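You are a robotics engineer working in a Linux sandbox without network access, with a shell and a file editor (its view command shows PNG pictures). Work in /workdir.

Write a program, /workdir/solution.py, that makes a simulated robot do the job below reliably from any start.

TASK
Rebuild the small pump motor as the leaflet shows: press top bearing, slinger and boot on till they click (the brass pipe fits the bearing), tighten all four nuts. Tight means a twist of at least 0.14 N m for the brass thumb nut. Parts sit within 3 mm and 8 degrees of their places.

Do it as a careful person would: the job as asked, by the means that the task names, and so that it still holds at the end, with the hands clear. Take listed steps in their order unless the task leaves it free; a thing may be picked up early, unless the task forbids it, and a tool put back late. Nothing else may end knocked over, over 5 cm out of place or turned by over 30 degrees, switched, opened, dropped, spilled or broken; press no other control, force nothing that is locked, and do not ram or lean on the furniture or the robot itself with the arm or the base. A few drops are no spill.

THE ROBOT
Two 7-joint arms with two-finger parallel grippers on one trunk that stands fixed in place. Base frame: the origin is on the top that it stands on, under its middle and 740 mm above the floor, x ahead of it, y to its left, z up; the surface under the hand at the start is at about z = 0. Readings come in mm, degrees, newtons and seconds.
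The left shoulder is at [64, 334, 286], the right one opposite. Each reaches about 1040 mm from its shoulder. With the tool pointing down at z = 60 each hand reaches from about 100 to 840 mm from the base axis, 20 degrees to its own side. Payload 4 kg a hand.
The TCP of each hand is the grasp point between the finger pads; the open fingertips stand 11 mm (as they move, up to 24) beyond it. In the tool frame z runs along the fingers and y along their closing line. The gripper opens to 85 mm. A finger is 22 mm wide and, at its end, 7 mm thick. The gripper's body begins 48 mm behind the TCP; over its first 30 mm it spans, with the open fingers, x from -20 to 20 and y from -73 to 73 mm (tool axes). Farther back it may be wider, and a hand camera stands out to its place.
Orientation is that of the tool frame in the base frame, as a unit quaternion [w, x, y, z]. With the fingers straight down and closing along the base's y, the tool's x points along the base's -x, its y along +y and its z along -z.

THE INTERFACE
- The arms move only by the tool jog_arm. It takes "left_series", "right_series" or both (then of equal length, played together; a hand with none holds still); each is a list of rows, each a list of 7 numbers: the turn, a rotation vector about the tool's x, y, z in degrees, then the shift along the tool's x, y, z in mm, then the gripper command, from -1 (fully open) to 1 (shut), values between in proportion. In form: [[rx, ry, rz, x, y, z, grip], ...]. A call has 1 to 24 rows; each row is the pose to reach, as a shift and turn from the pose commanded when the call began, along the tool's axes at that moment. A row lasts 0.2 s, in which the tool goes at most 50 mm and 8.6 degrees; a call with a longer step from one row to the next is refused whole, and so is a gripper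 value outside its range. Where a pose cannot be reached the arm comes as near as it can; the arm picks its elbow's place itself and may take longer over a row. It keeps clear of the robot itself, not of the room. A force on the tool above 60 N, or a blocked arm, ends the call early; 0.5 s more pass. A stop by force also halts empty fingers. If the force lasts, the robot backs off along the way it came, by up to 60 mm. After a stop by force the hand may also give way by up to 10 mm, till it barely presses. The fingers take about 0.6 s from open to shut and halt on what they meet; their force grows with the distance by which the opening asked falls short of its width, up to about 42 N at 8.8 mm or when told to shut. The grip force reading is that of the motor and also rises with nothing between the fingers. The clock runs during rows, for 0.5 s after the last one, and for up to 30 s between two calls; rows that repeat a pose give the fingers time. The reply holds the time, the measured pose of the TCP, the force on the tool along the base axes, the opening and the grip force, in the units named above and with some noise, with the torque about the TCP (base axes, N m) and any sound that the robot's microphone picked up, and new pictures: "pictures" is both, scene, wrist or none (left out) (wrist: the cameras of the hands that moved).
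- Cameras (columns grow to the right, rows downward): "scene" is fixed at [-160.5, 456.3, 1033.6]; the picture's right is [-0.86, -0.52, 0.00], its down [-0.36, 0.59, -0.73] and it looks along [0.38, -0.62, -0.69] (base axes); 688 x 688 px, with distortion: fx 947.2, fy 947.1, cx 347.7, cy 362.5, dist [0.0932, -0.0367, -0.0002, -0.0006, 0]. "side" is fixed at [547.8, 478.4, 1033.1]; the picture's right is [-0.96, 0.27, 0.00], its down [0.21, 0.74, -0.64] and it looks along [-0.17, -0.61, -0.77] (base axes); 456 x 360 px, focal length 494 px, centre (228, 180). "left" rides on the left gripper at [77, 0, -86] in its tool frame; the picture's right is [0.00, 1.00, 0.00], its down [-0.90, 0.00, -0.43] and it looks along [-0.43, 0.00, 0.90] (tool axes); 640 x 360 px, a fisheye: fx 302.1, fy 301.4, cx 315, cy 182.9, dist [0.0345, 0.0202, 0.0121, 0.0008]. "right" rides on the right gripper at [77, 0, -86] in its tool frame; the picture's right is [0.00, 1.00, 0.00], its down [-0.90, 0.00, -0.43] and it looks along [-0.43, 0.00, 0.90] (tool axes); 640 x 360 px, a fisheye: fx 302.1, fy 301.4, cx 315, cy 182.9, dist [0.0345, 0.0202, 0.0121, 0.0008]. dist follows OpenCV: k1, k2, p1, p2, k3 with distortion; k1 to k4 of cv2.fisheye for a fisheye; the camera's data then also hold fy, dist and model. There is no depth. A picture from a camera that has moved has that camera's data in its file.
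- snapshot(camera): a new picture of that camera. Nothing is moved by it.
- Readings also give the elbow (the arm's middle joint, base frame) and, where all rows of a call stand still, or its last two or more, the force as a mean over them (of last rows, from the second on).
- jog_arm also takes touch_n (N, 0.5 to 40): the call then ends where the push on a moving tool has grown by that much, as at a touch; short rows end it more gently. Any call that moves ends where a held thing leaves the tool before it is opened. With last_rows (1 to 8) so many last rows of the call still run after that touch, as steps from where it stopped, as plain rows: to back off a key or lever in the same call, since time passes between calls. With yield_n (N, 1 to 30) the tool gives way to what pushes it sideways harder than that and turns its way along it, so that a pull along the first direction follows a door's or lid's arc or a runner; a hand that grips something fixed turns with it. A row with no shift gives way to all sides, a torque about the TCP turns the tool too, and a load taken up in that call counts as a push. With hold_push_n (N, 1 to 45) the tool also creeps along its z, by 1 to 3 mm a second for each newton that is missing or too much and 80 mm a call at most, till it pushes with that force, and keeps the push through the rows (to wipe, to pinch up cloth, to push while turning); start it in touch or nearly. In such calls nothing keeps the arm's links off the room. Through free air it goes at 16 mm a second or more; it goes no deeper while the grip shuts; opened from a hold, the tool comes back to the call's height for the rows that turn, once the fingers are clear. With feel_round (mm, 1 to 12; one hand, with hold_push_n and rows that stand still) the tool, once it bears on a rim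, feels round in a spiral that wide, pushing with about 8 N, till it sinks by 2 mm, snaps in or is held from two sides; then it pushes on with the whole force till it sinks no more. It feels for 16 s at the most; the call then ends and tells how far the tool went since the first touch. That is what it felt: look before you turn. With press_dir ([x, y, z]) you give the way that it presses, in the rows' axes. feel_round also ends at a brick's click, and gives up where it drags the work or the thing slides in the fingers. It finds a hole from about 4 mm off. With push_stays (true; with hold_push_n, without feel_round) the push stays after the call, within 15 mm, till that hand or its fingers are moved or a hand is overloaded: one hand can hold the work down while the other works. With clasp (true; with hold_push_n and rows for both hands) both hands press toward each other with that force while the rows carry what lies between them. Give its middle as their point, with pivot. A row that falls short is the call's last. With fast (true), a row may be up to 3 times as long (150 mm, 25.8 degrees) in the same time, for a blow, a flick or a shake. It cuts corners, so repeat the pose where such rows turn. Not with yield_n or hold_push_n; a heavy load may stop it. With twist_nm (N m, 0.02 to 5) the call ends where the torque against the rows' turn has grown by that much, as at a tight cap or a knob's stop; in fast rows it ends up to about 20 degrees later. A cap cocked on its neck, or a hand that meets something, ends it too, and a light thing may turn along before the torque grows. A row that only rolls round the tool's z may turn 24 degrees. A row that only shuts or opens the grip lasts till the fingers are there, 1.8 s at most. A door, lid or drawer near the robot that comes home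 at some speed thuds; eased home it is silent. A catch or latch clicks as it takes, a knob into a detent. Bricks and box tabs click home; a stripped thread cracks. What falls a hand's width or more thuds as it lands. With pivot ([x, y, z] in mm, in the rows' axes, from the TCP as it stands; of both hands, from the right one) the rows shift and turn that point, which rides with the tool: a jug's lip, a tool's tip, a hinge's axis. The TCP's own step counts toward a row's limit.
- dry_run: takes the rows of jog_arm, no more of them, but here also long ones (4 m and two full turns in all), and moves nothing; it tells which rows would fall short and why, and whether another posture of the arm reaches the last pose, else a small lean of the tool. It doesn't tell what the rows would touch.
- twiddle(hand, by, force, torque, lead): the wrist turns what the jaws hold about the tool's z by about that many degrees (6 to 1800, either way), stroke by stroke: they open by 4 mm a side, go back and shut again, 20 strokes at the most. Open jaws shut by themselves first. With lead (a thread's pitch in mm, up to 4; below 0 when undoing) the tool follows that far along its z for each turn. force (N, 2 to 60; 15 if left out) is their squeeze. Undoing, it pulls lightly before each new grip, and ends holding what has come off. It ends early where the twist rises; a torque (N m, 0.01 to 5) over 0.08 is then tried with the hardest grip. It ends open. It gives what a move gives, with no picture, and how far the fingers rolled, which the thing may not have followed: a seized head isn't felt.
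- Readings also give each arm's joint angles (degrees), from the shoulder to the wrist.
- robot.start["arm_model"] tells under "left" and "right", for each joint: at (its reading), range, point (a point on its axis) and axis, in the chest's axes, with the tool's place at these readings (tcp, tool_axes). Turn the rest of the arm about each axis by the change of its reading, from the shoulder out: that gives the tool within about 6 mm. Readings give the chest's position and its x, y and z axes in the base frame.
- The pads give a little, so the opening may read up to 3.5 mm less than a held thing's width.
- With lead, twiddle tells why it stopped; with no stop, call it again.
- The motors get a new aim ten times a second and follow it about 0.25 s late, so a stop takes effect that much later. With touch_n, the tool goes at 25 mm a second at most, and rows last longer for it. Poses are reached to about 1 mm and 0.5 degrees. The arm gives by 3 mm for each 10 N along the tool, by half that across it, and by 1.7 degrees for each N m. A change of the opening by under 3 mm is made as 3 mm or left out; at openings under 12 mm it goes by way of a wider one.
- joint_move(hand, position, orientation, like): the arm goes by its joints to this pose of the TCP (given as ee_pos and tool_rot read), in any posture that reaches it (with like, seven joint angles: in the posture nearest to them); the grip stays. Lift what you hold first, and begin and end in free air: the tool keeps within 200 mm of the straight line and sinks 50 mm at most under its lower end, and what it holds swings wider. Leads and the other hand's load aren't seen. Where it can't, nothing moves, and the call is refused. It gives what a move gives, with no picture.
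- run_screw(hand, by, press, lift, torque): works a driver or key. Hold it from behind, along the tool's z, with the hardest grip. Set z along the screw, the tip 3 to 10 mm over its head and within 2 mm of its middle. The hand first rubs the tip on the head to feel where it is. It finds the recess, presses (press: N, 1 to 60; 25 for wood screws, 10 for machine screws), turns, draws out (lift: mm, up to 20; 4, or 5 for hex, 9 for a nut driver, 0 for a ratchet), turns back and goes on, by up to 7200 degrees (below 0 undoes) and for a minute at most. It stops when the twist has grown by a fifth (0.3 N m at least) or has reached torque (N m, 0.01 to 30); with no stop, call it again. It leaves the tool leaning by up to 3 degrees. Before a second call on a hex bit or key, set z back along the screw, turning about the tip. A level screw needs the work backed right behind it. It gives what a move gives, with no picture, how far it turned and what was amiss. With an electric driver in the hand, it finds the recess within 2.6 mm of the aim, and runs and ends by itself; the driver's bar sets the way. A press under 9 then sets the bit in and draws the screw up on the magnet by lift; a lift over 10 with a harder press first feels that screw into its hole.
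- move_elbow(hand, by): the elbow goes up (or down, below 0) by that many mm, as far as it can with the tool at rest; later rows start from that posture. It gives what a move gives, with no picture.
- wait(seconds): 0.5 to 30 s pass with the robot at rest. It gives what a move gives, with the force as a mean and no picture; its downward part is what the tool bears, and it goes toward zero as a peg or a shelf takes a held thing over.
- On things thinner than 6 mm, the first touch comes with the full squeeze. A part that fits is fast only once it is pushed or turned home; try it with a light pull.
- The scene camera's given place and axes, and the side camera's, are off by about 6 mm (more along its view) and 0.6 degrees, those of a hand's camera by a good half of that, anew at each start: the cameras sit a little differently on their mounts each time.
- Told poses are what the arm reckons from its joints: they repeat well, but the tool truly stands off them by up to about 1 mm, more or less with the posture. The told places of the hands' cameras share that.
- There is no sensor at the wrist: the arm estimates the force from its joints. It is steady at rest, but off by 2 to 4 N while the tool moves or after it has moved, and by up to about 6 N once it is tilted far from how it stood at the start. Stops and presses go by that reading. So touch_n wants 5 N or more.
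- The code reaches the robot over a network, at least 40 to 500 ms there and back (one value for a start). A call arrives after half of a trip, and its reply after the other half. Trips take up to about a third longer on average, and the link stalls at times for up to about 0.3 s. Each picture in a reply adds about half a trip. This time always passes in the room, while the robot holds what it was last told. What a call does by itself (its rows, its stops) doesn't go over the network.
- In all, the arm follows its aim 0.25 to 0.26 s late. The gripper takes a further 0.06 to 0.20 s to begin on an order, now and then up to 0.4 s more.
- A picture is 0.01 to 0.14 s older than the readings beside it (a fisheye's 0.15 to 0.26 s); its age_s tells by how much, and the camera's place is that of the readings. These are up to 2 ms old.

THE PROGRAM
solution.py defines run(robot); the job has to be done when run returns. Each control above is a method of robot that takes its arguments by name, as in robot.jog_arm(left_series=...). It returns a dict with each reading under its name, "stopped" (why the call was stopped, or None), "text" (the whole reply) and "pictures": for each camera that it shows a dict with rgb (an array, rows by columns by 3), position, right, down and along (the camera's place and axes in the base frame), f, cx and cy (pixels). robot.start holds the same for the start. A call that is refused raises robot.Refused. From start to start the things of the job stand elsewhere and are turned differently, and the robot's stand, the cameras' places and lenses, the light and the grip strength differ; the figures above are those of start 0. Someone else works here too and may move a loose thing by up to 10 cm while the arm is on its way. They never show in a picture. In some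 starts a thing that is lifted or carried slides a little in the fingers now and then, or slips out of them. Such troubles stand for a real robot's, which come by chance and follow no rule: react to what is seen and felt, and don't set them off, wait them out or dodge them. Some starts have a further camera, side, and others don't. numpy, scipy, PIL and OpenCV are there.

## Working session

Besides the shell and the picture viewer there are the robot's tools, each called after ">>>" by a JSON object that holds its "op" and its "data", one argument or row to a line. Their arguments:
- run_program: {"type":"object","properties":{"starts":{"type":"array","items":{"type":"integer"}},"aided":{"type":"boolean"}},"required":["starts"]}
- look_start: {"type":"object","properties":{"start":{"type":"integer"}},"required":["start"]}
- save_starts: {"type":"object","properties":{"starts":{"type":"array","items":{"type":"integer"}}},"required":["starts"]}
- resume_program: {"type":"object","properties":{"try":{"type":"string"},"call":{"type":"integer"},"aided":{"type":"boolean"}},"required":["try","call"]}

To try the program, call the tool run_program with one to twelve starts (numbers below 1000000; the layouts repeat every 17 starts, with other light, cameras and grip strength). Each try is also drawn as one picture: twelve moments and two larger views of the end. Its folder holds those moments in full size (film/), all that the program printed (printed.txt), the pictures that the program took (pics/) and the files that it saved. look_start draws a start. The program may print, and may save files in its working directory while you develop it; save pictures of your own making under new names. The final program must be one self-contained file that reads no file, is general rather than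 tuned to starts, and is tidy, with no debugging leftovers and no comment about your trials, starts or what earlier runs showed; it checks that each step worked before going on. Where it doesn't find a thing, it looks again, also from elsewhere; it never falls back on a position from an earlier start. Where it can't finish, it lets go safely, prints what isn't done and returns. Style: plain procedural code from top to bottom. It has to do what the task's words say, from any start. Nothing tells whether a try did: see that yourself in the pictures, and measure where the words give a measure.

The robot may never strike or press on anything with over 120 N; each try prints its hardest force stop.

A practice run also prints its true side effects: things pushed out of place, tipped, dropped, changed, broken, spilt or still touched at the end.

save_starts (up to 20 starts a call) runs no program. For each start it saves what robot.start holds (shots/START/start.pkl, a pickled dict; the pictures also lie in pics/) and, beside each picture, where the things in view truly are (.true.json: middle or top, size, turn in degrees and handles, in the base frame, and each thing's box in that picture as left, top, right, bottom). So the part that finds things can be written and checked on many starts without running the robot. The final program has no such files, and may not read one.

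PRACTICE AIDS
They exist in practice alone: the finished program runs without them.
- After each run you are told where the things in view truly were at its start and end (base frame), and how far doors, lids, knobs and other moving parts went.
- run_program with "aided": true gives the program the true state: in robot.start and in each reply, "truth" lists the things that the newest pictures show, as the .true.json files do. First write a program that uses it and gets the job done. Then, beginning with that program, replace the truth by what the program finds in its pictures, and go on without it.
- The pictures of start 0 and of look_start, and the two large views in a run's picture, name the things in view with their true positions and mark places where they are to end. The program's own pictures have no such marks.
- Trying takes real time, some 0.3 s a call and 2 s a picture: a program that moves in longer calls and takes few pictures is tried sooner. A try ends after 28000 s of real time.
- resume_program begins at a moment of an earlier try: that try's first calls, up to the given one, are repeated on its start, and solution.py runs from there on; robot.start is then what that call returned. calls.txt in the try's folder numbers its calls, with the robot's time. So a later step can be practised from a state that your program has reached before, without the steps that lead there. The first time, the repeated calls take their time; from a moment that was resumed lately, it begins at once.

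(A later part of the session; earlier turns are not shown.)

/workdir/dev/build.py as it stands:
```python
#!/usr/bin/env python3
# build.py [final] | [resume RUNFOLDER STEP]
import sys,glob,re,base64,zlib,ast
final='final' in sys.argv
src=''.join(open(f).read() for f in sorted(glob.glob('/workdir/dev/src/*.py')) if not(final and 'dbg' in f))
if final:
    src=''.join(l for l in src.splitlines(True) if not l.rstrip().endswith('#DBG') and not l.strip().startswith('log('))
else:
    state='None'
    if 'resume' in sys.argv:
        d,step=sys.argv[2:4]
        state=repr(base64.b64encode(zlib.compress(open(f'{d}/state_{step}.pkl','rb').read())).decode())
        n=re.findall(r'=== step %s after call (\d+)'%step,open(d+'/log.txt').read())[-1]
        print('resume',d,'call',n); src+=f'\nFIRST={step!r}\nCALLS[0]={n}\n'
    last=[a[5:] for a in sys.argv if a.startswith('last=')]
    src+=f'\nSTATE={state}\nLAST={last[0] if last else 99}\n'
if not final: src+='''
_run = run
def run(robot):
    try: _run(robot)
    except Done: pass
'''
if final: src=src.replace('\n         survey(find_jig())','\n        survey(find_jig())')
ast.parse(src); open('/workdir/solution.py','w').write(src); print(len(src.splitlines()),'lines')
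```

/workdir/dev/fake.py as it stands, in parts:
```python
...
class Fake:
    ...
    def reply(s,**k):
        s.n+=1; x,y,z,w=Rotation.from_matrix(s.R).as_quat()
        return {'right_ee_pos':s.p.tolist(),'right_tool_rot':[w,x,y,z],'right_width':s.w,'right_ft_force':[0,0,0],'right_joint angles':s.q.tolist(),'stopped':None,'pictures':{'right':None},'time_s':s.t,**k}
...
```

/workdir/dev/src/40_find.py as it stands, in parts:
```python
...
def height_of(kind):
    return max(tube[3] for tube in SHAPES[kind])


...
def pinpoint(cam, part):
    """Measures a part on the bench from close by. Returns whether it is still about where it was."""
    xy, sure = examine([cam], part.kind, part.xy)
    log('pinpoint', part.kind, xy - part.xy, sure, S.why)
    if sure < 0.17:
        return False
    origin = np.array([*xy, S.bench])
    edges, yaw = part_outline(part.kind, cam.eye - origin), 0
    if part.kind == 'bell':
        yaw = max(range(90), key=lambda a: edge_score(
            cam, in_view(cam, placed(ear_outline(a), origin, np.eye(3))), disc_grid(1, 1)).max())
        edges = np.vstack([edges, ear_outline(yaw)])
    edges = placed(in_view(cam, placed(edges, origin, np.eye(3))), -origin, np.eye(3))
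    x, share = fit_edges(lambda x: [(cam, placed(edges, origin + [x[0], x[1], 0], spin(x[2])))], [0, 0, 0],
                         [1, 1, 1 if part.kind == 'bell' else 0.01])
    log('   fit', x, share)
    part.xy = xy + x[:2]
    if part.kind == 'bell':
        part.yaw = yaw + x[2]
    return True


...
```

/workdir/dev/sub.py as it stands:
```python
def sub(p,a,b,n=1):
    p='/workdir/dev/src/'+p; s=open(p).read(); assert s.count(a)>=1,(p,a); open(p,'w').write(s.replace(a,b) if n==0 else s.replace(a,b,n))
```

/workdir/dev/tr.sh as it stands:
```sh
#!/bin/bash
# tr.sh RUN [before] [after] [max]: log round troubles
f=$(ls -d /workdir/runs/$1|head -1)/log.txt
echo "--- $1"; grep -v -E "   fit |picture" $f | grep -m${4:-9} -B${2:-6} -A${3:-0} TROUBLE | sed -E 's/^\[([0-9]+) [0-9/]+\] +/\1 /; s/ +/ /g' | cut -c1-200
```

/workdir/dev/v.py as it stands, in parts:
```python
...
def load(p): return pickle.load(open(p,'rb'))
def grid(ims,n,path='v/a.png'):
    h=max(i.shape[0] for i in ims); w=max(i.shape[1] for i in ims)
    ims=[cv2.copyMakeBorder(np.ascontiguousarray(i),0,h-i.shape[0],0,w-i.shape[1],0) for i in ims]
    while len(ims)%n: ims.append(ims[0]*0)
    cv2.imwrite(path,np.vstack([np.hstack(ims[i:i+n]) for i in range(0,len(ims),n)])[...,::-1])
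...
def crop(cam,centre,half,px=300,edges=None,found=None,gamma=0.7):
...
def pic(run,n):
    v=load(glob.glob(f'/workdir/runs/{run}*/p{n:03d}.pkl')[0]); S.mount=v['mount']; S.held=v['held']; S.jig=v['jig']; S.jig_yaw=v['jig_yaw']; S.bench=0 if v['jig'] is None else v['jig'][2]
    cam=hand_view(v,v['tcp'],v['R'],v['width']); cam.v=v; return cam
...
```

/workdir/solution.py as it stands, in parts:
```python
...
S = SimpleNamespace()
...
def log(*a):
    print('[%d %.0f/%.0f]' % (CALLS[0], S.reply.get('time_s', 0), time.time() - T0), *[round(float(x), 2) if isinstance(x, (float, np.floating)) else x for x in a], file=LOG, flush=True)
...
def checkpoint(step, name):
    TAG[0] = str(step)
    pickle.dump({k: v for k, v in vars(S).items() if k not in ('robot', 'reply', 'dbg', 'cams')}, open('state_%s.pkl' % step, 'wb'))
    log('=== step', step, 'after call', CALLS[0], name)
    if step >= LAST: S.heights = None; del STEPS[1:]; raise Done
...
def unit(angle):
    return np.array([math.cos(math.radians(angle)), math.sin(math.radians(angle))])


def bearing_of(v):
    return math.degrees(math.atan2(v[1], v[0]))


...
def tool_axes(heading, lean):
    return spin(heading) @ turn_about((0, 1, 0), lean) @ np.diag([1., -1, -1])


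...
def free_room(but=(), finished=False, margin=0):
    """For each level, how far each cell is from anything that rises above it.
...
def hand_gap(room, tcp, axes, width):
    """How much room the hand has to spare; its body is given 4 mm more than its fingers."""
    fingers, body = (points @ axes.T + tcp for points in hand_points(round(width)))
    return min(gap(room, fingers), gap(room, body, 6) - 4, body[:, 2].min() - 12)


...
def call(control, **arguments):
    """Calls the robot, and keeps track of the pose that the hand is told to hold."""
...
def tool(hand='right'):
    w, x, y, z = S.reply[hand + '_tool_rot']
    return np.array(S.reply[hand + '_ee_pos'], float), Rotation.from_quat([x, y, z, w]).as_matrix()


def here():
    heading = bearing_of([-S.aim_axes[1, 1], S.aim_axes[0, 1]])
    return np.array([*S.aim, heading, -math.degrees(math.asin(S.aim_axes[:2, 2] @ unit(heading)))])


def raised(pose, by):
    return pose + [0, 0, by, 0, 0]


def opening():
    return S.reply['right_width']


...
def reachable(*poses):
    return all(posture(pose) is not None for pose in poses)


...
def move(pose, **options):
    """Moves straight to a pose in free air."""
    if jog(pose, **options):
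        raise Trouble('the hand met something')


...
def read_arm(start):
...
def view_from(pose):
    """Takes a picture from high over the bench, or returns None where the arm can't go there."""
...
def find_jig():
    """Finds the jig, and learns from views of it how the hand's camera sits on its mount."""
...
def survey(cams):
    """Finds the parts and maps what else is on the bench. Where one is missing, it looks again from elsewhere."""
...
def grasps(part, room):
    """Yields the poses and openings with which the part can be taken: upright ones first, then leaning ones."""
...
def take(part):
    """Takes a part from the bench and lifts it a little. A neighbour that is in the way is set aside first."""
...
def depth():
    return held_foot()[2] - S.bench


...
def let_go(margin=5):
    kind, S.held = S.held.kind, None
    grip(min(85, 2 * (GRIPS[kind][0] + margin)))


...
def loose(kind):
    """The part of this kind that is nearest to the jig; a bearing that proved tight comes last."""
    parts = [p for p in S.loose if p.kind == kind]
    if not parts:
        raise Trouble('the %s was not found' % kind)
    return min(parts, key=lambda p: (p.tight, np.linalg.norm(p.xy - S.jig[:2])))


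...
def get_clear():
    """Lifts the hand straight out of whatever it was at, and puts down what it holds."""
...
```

View /workdir/runs/025_start13/film.png

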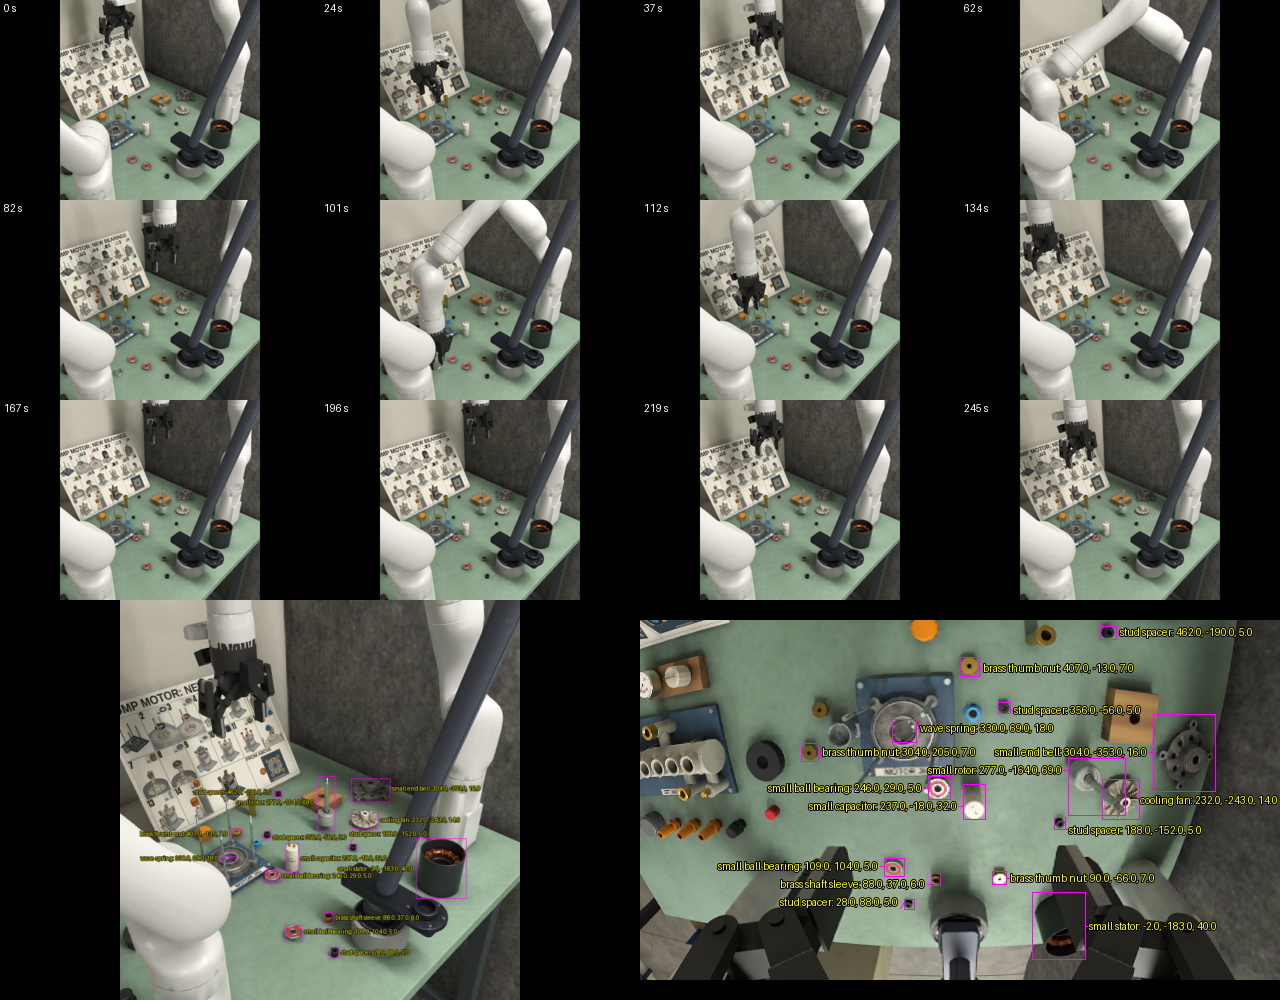

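```bash
cd /workdir
python3 - <<'E'
exec(open('/workdir/dev/sub.py').read())
sub('40_find.py',"    if sure < 0.17:\n        return False","    if sure < 0.17 and S.why[0] < 0.45:\n        return False")
E
cat > dev/exp2.py <<'E'

def run(robot):
    vars(S).update(robot=robot, reply=robot.start, mount=np.zeros(6), heights=None, wall=-999, held=None, pipe=None,
                   width=85, centres=[], loose=[], fitted=[], clicked=[], tip=np.zeros(2))
    S.aim, S.aim_axes = tool()
    read_arm(robot.start)
    survey(find_jig())
    checkpoint(0, '')
    rng = np.random.default_rng(int(abs(S.mount[0]) * 1e4))
    for part in sorted(S.loose, key=lambda p: height_of(p.kind) + 100 * (p.kind in ('rotor',))):
        try:
            if part.kind == 'stator' and rng.random() < 0.5: continue
            g = next(grasps(part, free_room([part])), None)
            if g is None or abs(g[0][4]) > 30: continue
            TAG[0] = 'take'
            take(part)
            h = rng.choice([45, 100, 170, 170]); kind = part.kind
            a = here(); a[2] += h - depth()
            move(a)
            for k in range(12):
                d = np.r_[unit(rng.random() * 360) * 25, 0, 0, 0]
                if all(hand_gap(free_room(), (a + s * d)[:3], tool_axes(*a[3:]), 60) > 5 and reachable(a + s * d) for s in (-1, 1, 2)): break
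            else: d = 0 * d
            move(a - d)
            w = min(85, opening() + 10); S.held = None; S.width = w
            rows = [[0, 0, 0, *((d[:3] * 0.75 * (i + 1)) @ S.aim_axes).tolist(), -1. if 0 else (1. if i < 1 else float(1 - w / 42.5))] for i in range(4)]
            call('jog_arm', right_series=rows + rows[-1:] * 6, pictures='none')
            move(raised(here(), max(0, 200 - here()[2])))
            S.loose.append(part)
            TAG[0] = 'fallen %s %d %.1f %.1f' % (kind, h, *part.xy)
            n = 0
            for out, turn in ((0, 0), (70, 100), (70, -100), (70, 180), (70, 0)):
                side = bearing_of(part.xy - S.base)
                pose = np.array([*(part.xy + out * unit(side + turn)), 170 + 40 * (kind == 'rotor'), side, 0])
                if n < 3 and hand_gap(free_room(), pose[:3], tool_axes(*pose[3:]), 85) > 10 and reachable(pose):
                    view_from(pose); n += 1
            ts = [t for t in S.reply['truth'] if kind in t['name']]
            t = min(ts, key=lambda t: np.linalg.norm(t['centre'][:2] - part.xy)) if ts else None
            log('DROP', kind, h, t and (np.array(t['centre']) - [*part.xy, 0]), t and t['tilt'], t and t['yaw'])
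        except Trouble as e:
            log('TROUBLE', e)
            try:
                if S.held: let_go()
                get_clear()
            except Trouble: pass
    TAG[0] = 'survey'
    try: survey([])
    except Trouble: pass
E
python3 dev/build.py; cat dev/exp2.py >> solution.py; python3 -c "import ast;ast.parse(open('/workdir/solution.py').read())"
```

```text
1536 lines
```

>>> {"op": "run_program", "data": {
  "starts": [19,20,21,24,26,29,32,33],
  "aided": true
}}

```text
start 19: the program ran to its end; ended at 738 s after 374 calls; force stops 0; side effects: none; picture: runs/026_start19/film.png
truly, at the start (base frame, mm): wave spring middle [463.0, -234.0, 4.0], turned 42.0 degrees; small ball bearing middle [156.0, -299.0, 5.0], turned -17.0 degrees; small stator middle [120.0, -441.0, 40.0], turned -18.0 degrees; small rotor middle [179.0, -591.0, 69.0], turned 50.0 degrees; cooling fan middle [240.0, -470.0, 14.0], turned -170.0 degrees; brass shaft sleeve middle [97.0, -642.0, 6.0], turned -33.0 degrees; small end bell middle [289.0, -607.0, 16.0], turned 95.0 degrees; stud spacer middle [422.0, -460.0, 5.0], turned 67.0 degrees; stud spacer middle [462.0, -144.0, 5.0], turned -162.0 degrees; stud spacer middle [273.0, -300.0, 5.0], turned -89.0 degrees; stud spacer middle [246.0, -369.0, 5.0], turned 42.0 degrees; small capacitor middle [247.0, -75.0, 32.0], turned -137.0 degrees; small ball bearing middle [178.0, -189.0, 5.0], turned 27.0 degrees; brass thumb nut middle [380.0, -421.0, 7.0], turned -145.0 degrees; brass thumb nut middle [487.0, -362.0, 7.0], turned 85.0 degrees; brass thumb nut middle [502.0, -314.0, 7.0], turned -25.0 degrees
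truly, at the end (base frame, mm): wave spring middle [463.0, -237.0, 4.0], turned 46.0 degrees; small ball bearing middle [162.0, -311.0, 5.0], turned -21.0 degrees; small stator middle [120.0, -441.0, 40.0], turned -18.0 degrees; small rotor middle [185.0, -587.0, 69.0], turned 57.0 degrees; cooling fan middle [238.0, -477.0, 14.0], turned -172.0 degrees; brass shaft sleeve middle [97.0, -615.0, 6.0], turned -34.0 degrees; small end bell middle [282.0, -590.0, 16.0], turned 96.0 degrees; stud spacer middle [450.0, -450.0, 5.0], turned 86.0 degrees; stud spacer middle [551.0, -125.0, 5.0], turned -175.0 degrees; stud spacer middle [264.0, -321.0, 5.0], turned 44.0 degrees; stud spacer middle [241.0, -394.0, 5.0], turned 16.0 degrees; small capacitor middle [185.0, 175.0, 13.0], turned -168.0 degrees; small ball bearing middle [192.0, -188.0, 5.0], turned 17.0 degrees; brass thumb nut middle [395.0, -406.0, 7.0], turned 59.0 degrees; brass thumb nut middle [485.0, -364.0, 11.0], turned 70.0 degrees; brass thumb nut middle [509.0, -286.0, 7.0], turned -2.0 degrees

start 20: the program ran to its end; ended at 704 s after 377 calls; force stops 0; side effects: none; picture: runs/026_start20/film.png
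truly, at the start (base frame, mm): wave spring middle [461.0, 68.0, 4.0], turned 108.0 degrees; small ball bearing middle [196.0, 99.0, 5.0], turned -2.0 degrees; small stator middle [201.0, -322.0, 40.0], turned 11.0 degrees; small rotor middle [488.0, -285.0, 69.0], turned 21.0 degrees; cooling fan middle [109.0, -41.0, 14.0], turned -139.0 degrees; brass shaft sleeve middle [493.0, -77.0, 6.0], turned -145.0 degrees; small end bell middle [384.0, -356.0, 16.0], turned 166.0 degrees; stud spacer middle [367.0, -80.0, 5.0], turned 97.0 degrees; stud spacer middle [391.0, -42.0, 5.0], turned -74.0 degrees; stud spacer middle [510.0, -33.0, 5.0], turned 48.0 degrees; stud spacer middle [232.0, -126.0, 5.0], turned -118.0 degrees; small capacitor middle [125.0, 207.0, 32.0], turned 117.0 degrees; small ball bearing middle [123.0, -176.0, 5.0], turned -81.0 degrees; brass thumb nut middle [310.0, -168.0, 7.0], turned -54.0 degrees; brass thumb nut middle [283.0, 117.0, 7.0], turned 39.0 degrees; brass thumb nut middle [474.0, -217.0, 7.0], turned 132.0 degrees
truly, at the end (base frame, mm): wave spring middle [483.0, 107.0, 4.0], turned 109.0 degrees; small ball bearing middle [217.0, 87.0, 5.0], turned -5.0 degrees; small stator middle [201.0, -322.0, 40.0], turned 11.0 degrees; small rotor middle [486.0, -378.0, 18.0], turned 0.0 degrees; cooling fan middle [116.0, -40.0, 14.0], turned -140.0 degrees; brass shaft sleeve middle [484.0, -83.0, 6.0], turned -143.0 degrees; small end bell middle [400.0, -357.0, 16.0], turned 167.0 degrees; stud spacer middle [325.0, -50.0, 5.0], turned -49.0 degrees; stud spacer middle [393.0, -49.0, 5.0], turned -81.0 degrees; stud spacer middle [504.0, 1.0, 5.0], turned 59.0 degrees; stud spacer middle [231.0, -200.0, 5.0], turned -140.0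 degrees; small capacitor middle [118.0, 244.0, 13.0], turned -161.0 degrees; small ball bearing middle [131.0, -166.0, 5.0], turned -74.0 degrees; brass thumb nut middle [338.0, -216.0, 7.0], turned 151.0 degrees; brass thumb nut middle [258.0, 95.0, 7.0], turned -57.0 degrees; brass thumb nut middle [449.0, -192.0, 7.0], turned -7.0 degrees

start 21: the program ran to its end; ended at 670 s after 368 calls; force stops 0; side effects: none; picture: runs/026_start21/film.png
truly, at the start (base frame, mm): wave spring middle [289.0, -194.0, 4.0], turned 162.0 degrees; small ball bearing middle [316.0, -497.0, 5.0], turned -158.0 degrees; small stator middle [153.0, -576.0, 40.0], turned -115.0 degrees; small rotor middle [177.0, -468.0, 69.0], turned -42.0 degrees; cooling fan middle [267.0, -700.0, 14.0], turned 170.0 degrees; brass shaft sleeve middle [150.0, -314.0, 6.0], turned 58.0 degrees; small end bell middle [439.0, -642.0, 16.0], turned -115.0 degrees; stud spacer middle [526.0, -171.0, 5.0], turned 148.0 degrees; stud spacer middle [328.0, -606.0, 5.0], turned -102.0 degrees; stud spacer middle [415.0, -435.0, 5.0], turned -9.0 degrees; stud spacer middle [255.0, -51.0, 5.0], turned 30.0 degrees; small capacitor middle [200.0, -331.0, 32.0], turned 154.0 degrees; small ball bearing middle [121.0, -247.0, 5.0], turned -59.0 degrees; brass thumb nut middle [230.0, -257.0, 7.0], turned 43.0 degrees; brass thumb nut middle [426.0, -113.0, 7.0], turned -132.0 degrees; brass thumb nut middle [492.0, -350.0, 7.0], turned 132.0 degrees
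truly, at the end (base frame, mm): wave spring middle [288.0, -200.0, 4.0], turned 169.0 degrees; small ball bearing middle [318.0, -494.0, 5.0], turned -153.0 degrees; small stator middle [157.0, -569.0, 40.0], turned -113.0 degrees; small rotor middle [165.0, -482.0, 69.0], turned -38.0 degrees; cooling fan middle [268.0, -700.0, 14.0], turned 171.0 degrees; brass shaft sleeve middle [150.0, -314.0, 6.0], turned 58.0 degrees; small end bell middle [427.0, -628.0, 16.0], turned -118.0 degrees; stud spacer middle [492.0, -142.0, 5.0], turned -70.0 degrees; stud spacer middle [258.0, -648.0, 5.0], turned -83.0 degrees; stud spacer middle [450.0, -443.0, 5.0], turned 135.0 degrees; stud spacer middle [266.0, -37.0, 5.0], turned 10.0 degrees; small capacitor middle [185.0, -390.0, 13.0], turned 166.0 degrees; small ball bearing middle [55.0, -205.0, 5.0], turned -56.0 degrees; brass thumb nut middle [182.0, -182.0, 7.0], turned 66.0 degrees; brass thumb nut middle [449.0, -83.0, 7.0], turned 88.0 degrees; brass thumb nut middle [465.0, -301.0, 7.0], turned -57.0 degrees

start 24: the program ran to its end; ended at 723 s after 362 calls; force stops 0; side effects: none; picture: runs/026_start24/film.png
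truly, at the start (base frame, mm): wave spring middle [232.0, -145.0, 4.0], turned 143.0 degrees; small ball bearing middle [302.0, -504.0, 5.0], turned -165.0 degrees; small stator middle [51.0, -553.0, 40.0], turned -121.0 degrees; small rotor middle [483.0, -610.0, 69.0], turned -11.0 degrees; cooling fan middle [360.0, -363.0, 14.0], turned -32.0 degrees; brass shaft sleeve middle [508.0, -489.0, 6.0], turned 65.0 degrees; small end bell middle [332.0, -654.0, 16.0], turned 42.0 degrees; stud spacer middle [292.0, -155.0, 5.0], turned 178.0 degrees; stud spacer middle [266.0, -226.0, 5.0], turned -62.0 degrees; stud spacer middle [380.0, -113.0, 5.0], turned 135.0 degrees; stud spacer middle [185.0, -271.0, 5.0], turned -91.0 degrees; small capacitor middle [184.0, -216.0, 32.0], turned 157.0 degrees; small ball bearing middle [457.0, -304.0, 5.0], turned -87.0 degrees; brass thumb nut middle [463.0, -454.0, 7.0], turned 15.0 degrees; brass thumb nut middle [154.0, -596.0, 7.0], turned -137.0 degrees; brass thumb nut middle [172.0, -328.0, 7.0], turned -160.0 degrees
truly, at the end (base frame, mm): wave spring middle [236.0, -155.0, 4.0], turned 146.0 degrees; small ball bearing middle [295.0, -496.0, 5.0], turned -170.0 degrees; small stator middle [51.0, -553.0, 40.0], turned -121.0 degrees; small rotor middle [485.0, -612.0, 69.0], turned -11.0 degrees; cooling fan middle [359.0, -332.0, 14.0], turned -34.0 degrees; brass shaft sleeve middle [515.0, -482.0, 8.0], turned 109.0 degrees; small end bell middle [298.0, -630.0, 16.0], turned 20.0 degrees; stud spacer middle [342.0, -83.0, 5.0], turned 179.0 degrees; stud spacer middle [235.0, -217.0, 5.0], turned 166.0 degrees; stud spacer middle [379.0, -123.0, 7.0], turned 96.0 degrees; stud spacer middle [194.0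, -262.0, 7.0], turned -80.0 degrees; small capacitor middle [160.0, -233.0, 13.0], turned 134.0 degrees; small ball bearing middle [468.0, -315.0, 5.0], turned -75.0 degrees; brass thumb nut middle [476.0, -437.0, 7.0], turned -99.0 degrees; brass thumb nut middle [126.0, -613.0, 11.0], turned -43.0 degrees; brass thumb nut middle [156.0, -373.0, 7.0], turned 141.0 degrees

start 26: the program ran to its end; ended at 704 s after 385 calls; force stops 0; side effects: none; picture: runs/026_start26/film.png
truly, at the start (base frame, mm): wave spring middle [329.0, 178.0, 4.0], turned -3.0 degrees; small ball bearing middle [463.0, -384.0, 5.0], turned -80.0 degrees; small stator middle [252.0, -181.0, 40.0], turned -92.0 degrees; small rotor middle [170.0, -175.0, 69.0], turned -71.0 degrees; cooling fan middle [490.0, -266.0, 14.0], turned 2.0 degrees; brass shaft sleeve middle [283.0, 197.0, 6.0], turned 160.0 degrees; small end bell middle [212.0, -327.0, 16.0], turned 139.0 degrees; stud spacer middle [327.0, -115.0, 5.0], turned 111.0 degrees; stud spacer middle [478.0, 90.0, 5.0], turned -12.0 degrees; stud spacer middle [155.0, 165.0, 5.0], turned 87.0 degrees; stud spacer middle [395.0, 173.0, 5.0], turned -177.0 degrees; small capacitor middle [288.0, 14.0, 32.0], turned 172.0 degrees; small ball bearing middle [109.0, -110.0, 5.0], turned 170.0 degrees; brass thumb nut middle [231.0, -82.0, 7.0], turned 46.0 degrees; brass thumb nut middle [334.0, -238.0, 7.0], turned 8.0 degrees; brass thumb nut middle [273.0, -83.0, 7.0], turned -3.0 degrees
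truly, at the end (base frame, mm): wave spring middle [329.0, 177.0, 4.0], turned -5.0 degrees; small ball bearing middle [521.0, -379.0, 5.0], turned -87.0 degrees; small stator middle [252.0, -173.0, 40.0], turned -93.0 degrees; small rotor middle [183.0, -81.0, 18.0], turned -8.0 degrees; cooling fan middle [484.0, -275.0, 14.0], turned 2.0 degrees; brass shaft sleeve middle [274.0, 183.0, 6.0], turned -134.0 degrees; small end bell middle [194.0, -320.0, 16.0], turned 139.0 degrees; stud spacer middle [313.0, -102.0, 5.0], turned 117.0 degrees; stud spacer middle [423.0, -188.0, 7.0], turned 59.0 degrees; stud spacer middle [157.0, 156.0, 5.0], turned 80.0 degrees; stud spacer middle [378.0, 184.0, 5.0], turned -174.0 degrees; small capacitor middle [237.0, -20.0, 13.0], turned 125.0 degrees; small ball bearing middle [98.0, -95.0, 5.0], turned 165.0 degrees; brass thumb nut middle [240.0, -72.0, 7.0], turned 34.0 degrees; brass thumb nut middle [349.0, -225.0, 7.0], turned -99.0 degrees; brass thumb nut middle [254.0, -95.0, 7.0], turned 77.0 degrees

start 29: the program ran to its end; ended at 804 s after 369 calls; force stops 0; side effects: none; picture: runs/026_start29/film.png
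truly, at the start (base frame, mm): wave spring middle [180.0, -467.0, 4.0], turned -93.0 degrees; small ball bearing middle [344.0, -449.0, 5.0], turned 8.0 degrees; small stator middle [348.0, -350.0, 40.0], turned -32.0 degrees; small rotor middle [203.0, -241.0, 69.0], turned -60.0 degrees; cooling fan middle [166.0, -608.0, 14.0], turned 128.0 degrees; brass shaft sleeve middle [148.0, -534.0, 6.0], turned -40.0 degrees; small end bell middle [398.0, -655.0, 16.0], turned -74.0 degrees; stud spacer middle [197.0, -133.0, 5.0], turned 22.0 degrees; stud spacer middle [100.0, -172.0, 5.0], turned -111.0 degrees; stud spacer middle [169.0, -297.0, 5.0], turned -57.0 degrees; stud spacer middle [494.0, -640.0, 5.0], turned 98.0 degrees; small capacitor middle [267.0, -174.0, 32.0], turned -97.0 degrees; small ball bearing middle [117.0, -99.0, 5.0], turned 5.0 degrees; brass thumb nut middle [403.0, -105.0, 7.0], turned 88.0 degrees; brass thumb nut middle [432.0, -404.0, 7.0], turned 88.0 degrees; brass thumb nut middle [475.0, -416.0, 7.0], turned -124.0 degrees
truly, at the end (base frame, mm): wave spring middle [174.0, -471.0, 4.0], turned -97.0 degrees; small ball bearing middle [354.0, -438.0, 5.0], turned 1.0 degrees; small stator middle [183.0, -265.0, 41.0], turned 126.0 degrees; small rotor middle [143.0, -161.0, 18.0], turned -143.0 degrees; cooling fan middle [106.0, -575.0, 14.0], turned 20.0 degrees; brass shaft sleeve middle [122.0, -536.0, 6.0], turned -46.0 degrees; small end bell middle [399.0, -655.0, 16.0], turned -76.0 degrees; stud spacer middle [196.0, -147.0, 5.0], turned 14.0 degrees; stud spacer middle [93.0, -72.0, 5.0], turned -115.0 degrees; stud spacer middle [103.0, -218.0, 5.0], turned -165.0 degrees; stud spacer middle [492.0, -630.0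, 5.0], turned 107.0 degrees; small capacitor middle [261.0, -126.0, 13.0], turned -172.0 degrees; small ball bearing middle [128.0, -100.0, 5.0], turned 7.0 degrees; brass thumb nut middle [385.0, -83.0, 11.0], turned 64.0 degrees; brass thumb nut middle [429.0, -403.0, 7.0], turned 87.0 degrees; brass thumb nut middle [485.0, -415.0, 7.0], turned -124.0 degrees

start 32: the program ran to its end; ended at 650 s after 329 calls; force stops 0; side effects: none; picture: runs/026_start32/film.png
truly, at the start (base frame, mm): wave spring middle [0.0, -476.0, 4.0], turned -125.0 degrees; small ball bearing middle [174.0, -397.0, 5.0], turned -22.0 degrees; small stator middle [171.0, -509.0, 40.0], turned -15.0 degrees; small rotor middle [440.0, -660.0, 69.0], turned 94.0 degrees; cooling fan middle [85.0, -695.0, 14.0], turned 25.0 degrees; brass shaft sleeve middle [363.0, -521.0, 6.0], turned 10.0 degrees; small end bell middle [244.0, -631.0, 16.0], turned 70.0 degrees; stud spacer middle [348.0, -398.0, 5.0], turned -167.0 degrees; stud spacer middle [178.0, -222.0, 5.0], turned 130.0 degrees; stud spacer middle [411.0, -366.0, 5.0], turned -27.0 degrees; stud spacer middle [436.0, -327.0, 5.0], turned 164.0 degrees; small capacitor middle [149.0, -155.0, 32.0], turned -127.0 degrees; small ball bearing middle [233.0, -279.0, 5.0], turned -105.0 degrees; brass thumb nut middle [92.0, -611.0, 7.0], turned 140.0 degrees; brass thumb nut middle [456.0, -542.0, 7.0], turned 50.0 degrees; brass thumb nut middle [417.0, -234.0, 7.0], turned 29.0 degrees
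truly, at the end (base frame, mm): wave spring middle [3.0, -478.0, 4.0], turned -125.0 degrees; small ball bearing middle [175.0, -378.0, 5.0], turned -10.0 degrees; small stator middle [171.0, -509.0, 40.0], turned -15.0 degrees; small rotor middle [441.0, -661.0, 69.0], turned 99.0 degrees; cooling fan middle [71.0, -691.0, 14.0], turned 22.0 degrees; brass shaft sleeve middle [330.0, -537.0, 8.0], turned 51.0 degrees; small end bell middle [245.0, -631.0, 16.0], turned 66.0 degrees; stud spacer middle [369.0, -416.0, 5.0], turned -121.0 degrees; stud spacer middle [184.0, -204.0, 5.0], turned -153.0 degrees; stud spacer middle [398.0, -457.0, 5.0], turned -39.0 degrees; stud spacer middle [437.0, -288.0, 5.0], turned -95.0 degrees; small capacitor middle [111.0, -205.0, 13.0], turned 147.0 degrees; small ball bearing middle [233.0, -279.0, 5.0], turned -105.0 degrees; brass thumb nut middle [91.0, -477.0, 7.0], turned 99.0 degrees; brass thumb nut middle [308.0, -475.0, 7.0], turned 94.0 degrees; brass thumb nut middle [411.0, -443.0, 11.0], turned 91.0 degrees

start 33: the program ran to its end; ended at 737 s after 376 calls; force stops 0; side effects: none; picture: runs/026_start33/film.png
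truly, at the start (base frame, mm): wave spring middle [488.0, -399.0, 4.0], turned -136.0 degrees; small ball bearing middle [377.0, -407.0, 5.0], turned -149.0 degrees; small stator middle [56.0, -560.0, 40.0], turned -120.0 degrees; small rotor middle [154.0, -414.0, 69.0], turned -20.0 degrees; cooling fan middle [170.0, -616.0, 14.0], turned -61.0 degrees; brass shaft sleeve middle [276.0, -288.0, 6.0], turned 48.0 degrees; small end bell middle [366.0, -646.0, 16.0], turned -23.0 degrees; stud spacer middle [258.0, -384.0, 5.0], turned 48.0 degrees; stud spacer middle [238.0, -488.0, 5.0], turned 111.0 degrees; stud spacer middle [145.0, -286.0, 5.0], turned 145.0 degrees; stud spacer middle [332.0, -394.0, 5.0], turned -68.0 degrees; small capacitor middle [189.0, -231.0, 32.0], turned -55.0 degrees; small ball bearing middle [505.0, -256.0, 5.0], turned -103.0 degrees; brass thumb nut middle [221.0, -110.0, 7.0], turned 1.0 degrees; brass thumb nut middle [478.0, -311.0, 7.0], turned 21.0 degrees; brass thumb nut middle [266.0, -551.0, 7.0], turned -167.0 degrees
truly, at the end (base frame, mm): wave spring middle [502.0, -388.0, 4.0], turned -140.0 degrees; small ball bearing middle [380.0, -411.0, 5.0], turned -143.0 degrees; small stator middle [52.0, -568.0, 40.0], turned -120.0 degrees; small rotor middle [246.0, -411.0, 18.0], turned -88.0 degrees; cooling fan middle [153.0, -604.0, 14.0], turned -63.0 degrees; brass shaft sleeve middle [305.0, -304.0, 8.0], turned 66.0 degrees; small end bell middle [370.0, -648.0, 16.0], turned -26.0 degrees; stud spacer middle [259.0, -396.0, 7.0], turned -3.0 degrees; stud spacer middle [244.0, -517.0, 7.0], turned 180.0 degrees; stud spacer middle [145.0, -286.0, 5.0], turned 145.0 degrees; stud spacer middle [324.0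, -400.0, 7.0], turned -51.0 degrees; small capacitor middle [149.0, -211.0, 13.0], turned -117.0 degrees; small ball bearing middle [514.0, -260.0, 5.0], turned -115.0 degrees; brass thumb nut middle [132.0, -80.0, 7.0], turned -16.0 degrees; brass thumb nut middle [485.0, -325.0, 11.0], turned 54.0 degrees; brass thumb nut middle [265.0, -549.0, 7.0], turned -171.0 degrees
```

```bash
cd /workdir; cat > /tmp/t.py <<'E'
import glob,re,collections,numpy as np
D=collections.defaultdict(list)
for f in sorted(glob.glob('runs/026*/log.txt')):
    for l in open(f):
        m=re.search(r'DROP (\w+) (\d+) \[(.*)\] (\S+) ',l)
        if m:
            v=[float(x) for x in m.group(3).split()]
            D[m.group(1)].append((int(m.group(2)),int(m.group(4)),int(np.hypot(*v[:2]))))
for k,v in D.items(): print(k,' | '.join('h%d: '%h+' '.join('%d/%d'%(t,d) for hh,t,d in sorted(v) if hh==h) for h in (45,100,170)))
E
python3 /tmp/t.py; grep -h TROUBLE runs/026*/log.txt | cut -d' ' -f3- | sort | uniq -c
```

```text
spring h45: 0/0 0/3 0/3 | h100: 0/5 0/6 0/10 0/44 | h170: 0/17
bearing h45: 0/10 | h100: 0/10 0/12 | h170: 0/2 0/3 0/9 0/13 0/15 0/15 0/16 0/19 0/19 0/25
spacer h45: 0/11 0/20 0/24 0/26 0/30 90/10 90/11 180/19 180/22 180/35 | h100: 0/8 0/8 0/12 0/33 0/99 90/13 180/32 | h170: 0/17 0/19 0/40 0/74 0/82 0/118 90/10 90/28 180/38 180/44
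sleeve h45: 90/10 | h100: 0/10 0/24 180/26 | h170: 90/31 90/36 180/17
nut h45: 0/4 90/14 180/28 180/34 180/37 180/55 180/56 180/63 | h100: 0/3 0/10 90/208 180/21 180/33 180/246 | h170: 0/13 0/63 0/76 0/78 0/89 0/122 0/134 0/151 90/2 90/29 90/31 180/19 180/21 180/22 180/47 180/163
fan h45: 0/6 | h100: 0/1 0/10 | h170: 0/15 0/22 0/30 180/67
bell h45: 0/3 0/17 | h100: 0/0 0/18 0/19 | h170: 0/2 0/16 0/40
capacitor h45: 90/44 90/62 | h100: 90/28 90/49 90/60 90/61 | h170: 90/257
rotor h45: 0/1 90/91 90/95 | h100:  | h170: 0/8 0/18 90/93
stator h45:  | h100:  | h170: 0/6 0/8 0/9 90/185
      2 TROUBLE the bearing is no longer where it was
      1 TROUBLE the nut is no longer where it was
      1 TROUBLE the nut slipped out of the fingers
      3 TROUBLE the robot refused a move (it found no way there; nothing moved)
      1 TROUBLE the rotor is no longer where it was
      1 TROUBLE the rotor slipped out of the fingers
      3 TROUBLE the spacer is no longer where it was
```

```bash
cd /workdir; cat > dev/drops.py <<'E'
# index of the drop experiment: list of dict(run,kind,h,xy,pics,truth)
exec(open('/workdir/dev/v.py').read())
import re,os
def drops():
    if os.path.exists('dev/drops.pkl'): return load('dev/drops.pkl')
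    out=[]
    for d in sorted(glob.glob('runs/026_start*')):
        cur=None
        for l in open(d+'/log.txt'):
            m=re.search(r'picture (\d+) (fallen (\w+) (\d+) (\S+) (\S+))',l)
            if m:
                if cur is None or cur['tag']!=m.group(2):
                    cur=dict(tag=m.group(2),run=d[5:],kind=m.group(3),h=int(m.group(4)),xy=np.array([float(m.group(5)),float(m.group(6))]),pics=[]); out.append(cur)
                cur['pics'].append(int(m.group(1)))
    for c in out:
        v=load(f"runs/{c['run']}/p{c['pics'][-1]:03d}.pkl"); before=load(f"runs/{c['run']}/p{c['pics'][0]-1:03d}.pkl")['truth']
        ts=[t for t in v['truth'] if c['kind'] in t['name'] and not any(np.linalg.norm(np.array(t['centre'])-b['centre'])<1.5 and b['tilt']==t['tilt'] and np.linalg.norm(t['centre'][:2]-c['xy'])>5 for b in before)]
        c['truth']=min(ts,key=lambda t:np.linalg.norm(t['centre'][:2]-c['xy'])) if ts else None
    pickle.dump(out,open('dev/drops.pkl','wb')); return out
E
cat > /tmp/t.py <<'E'
exec(open('dev/drops.py').read())
D=drops(); print(len(D)); print([c['truth'] for c in D if c['kind']=='capacitor'][0])
ims=[]
for k in ('slinger','boot','pipe'):
    for c in [c for c in D if c['kind']==k][:8]:
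        im=crop(pic(c['run'],c['pics'][0]),[*c['xy'],10],90,240); cv2.putText(im,'%s %d'%(k,c['h']),(2,14),0,.5,(255,255,0)); ims.append(im)
    while len(ims)%8: ims.append(ims[0]*0)
grid(ims,8)
E
python3 /tmp/t.py
```

```text
141
{'name': 'small capacitor', 'centre': [185.0, 175.0, 13.0], 'size': [25.0, 25.0, 63.0], 'yaw': -168.0, 'tilt': 90, 'foot_top_z': [-4.0, 30.0]}
```

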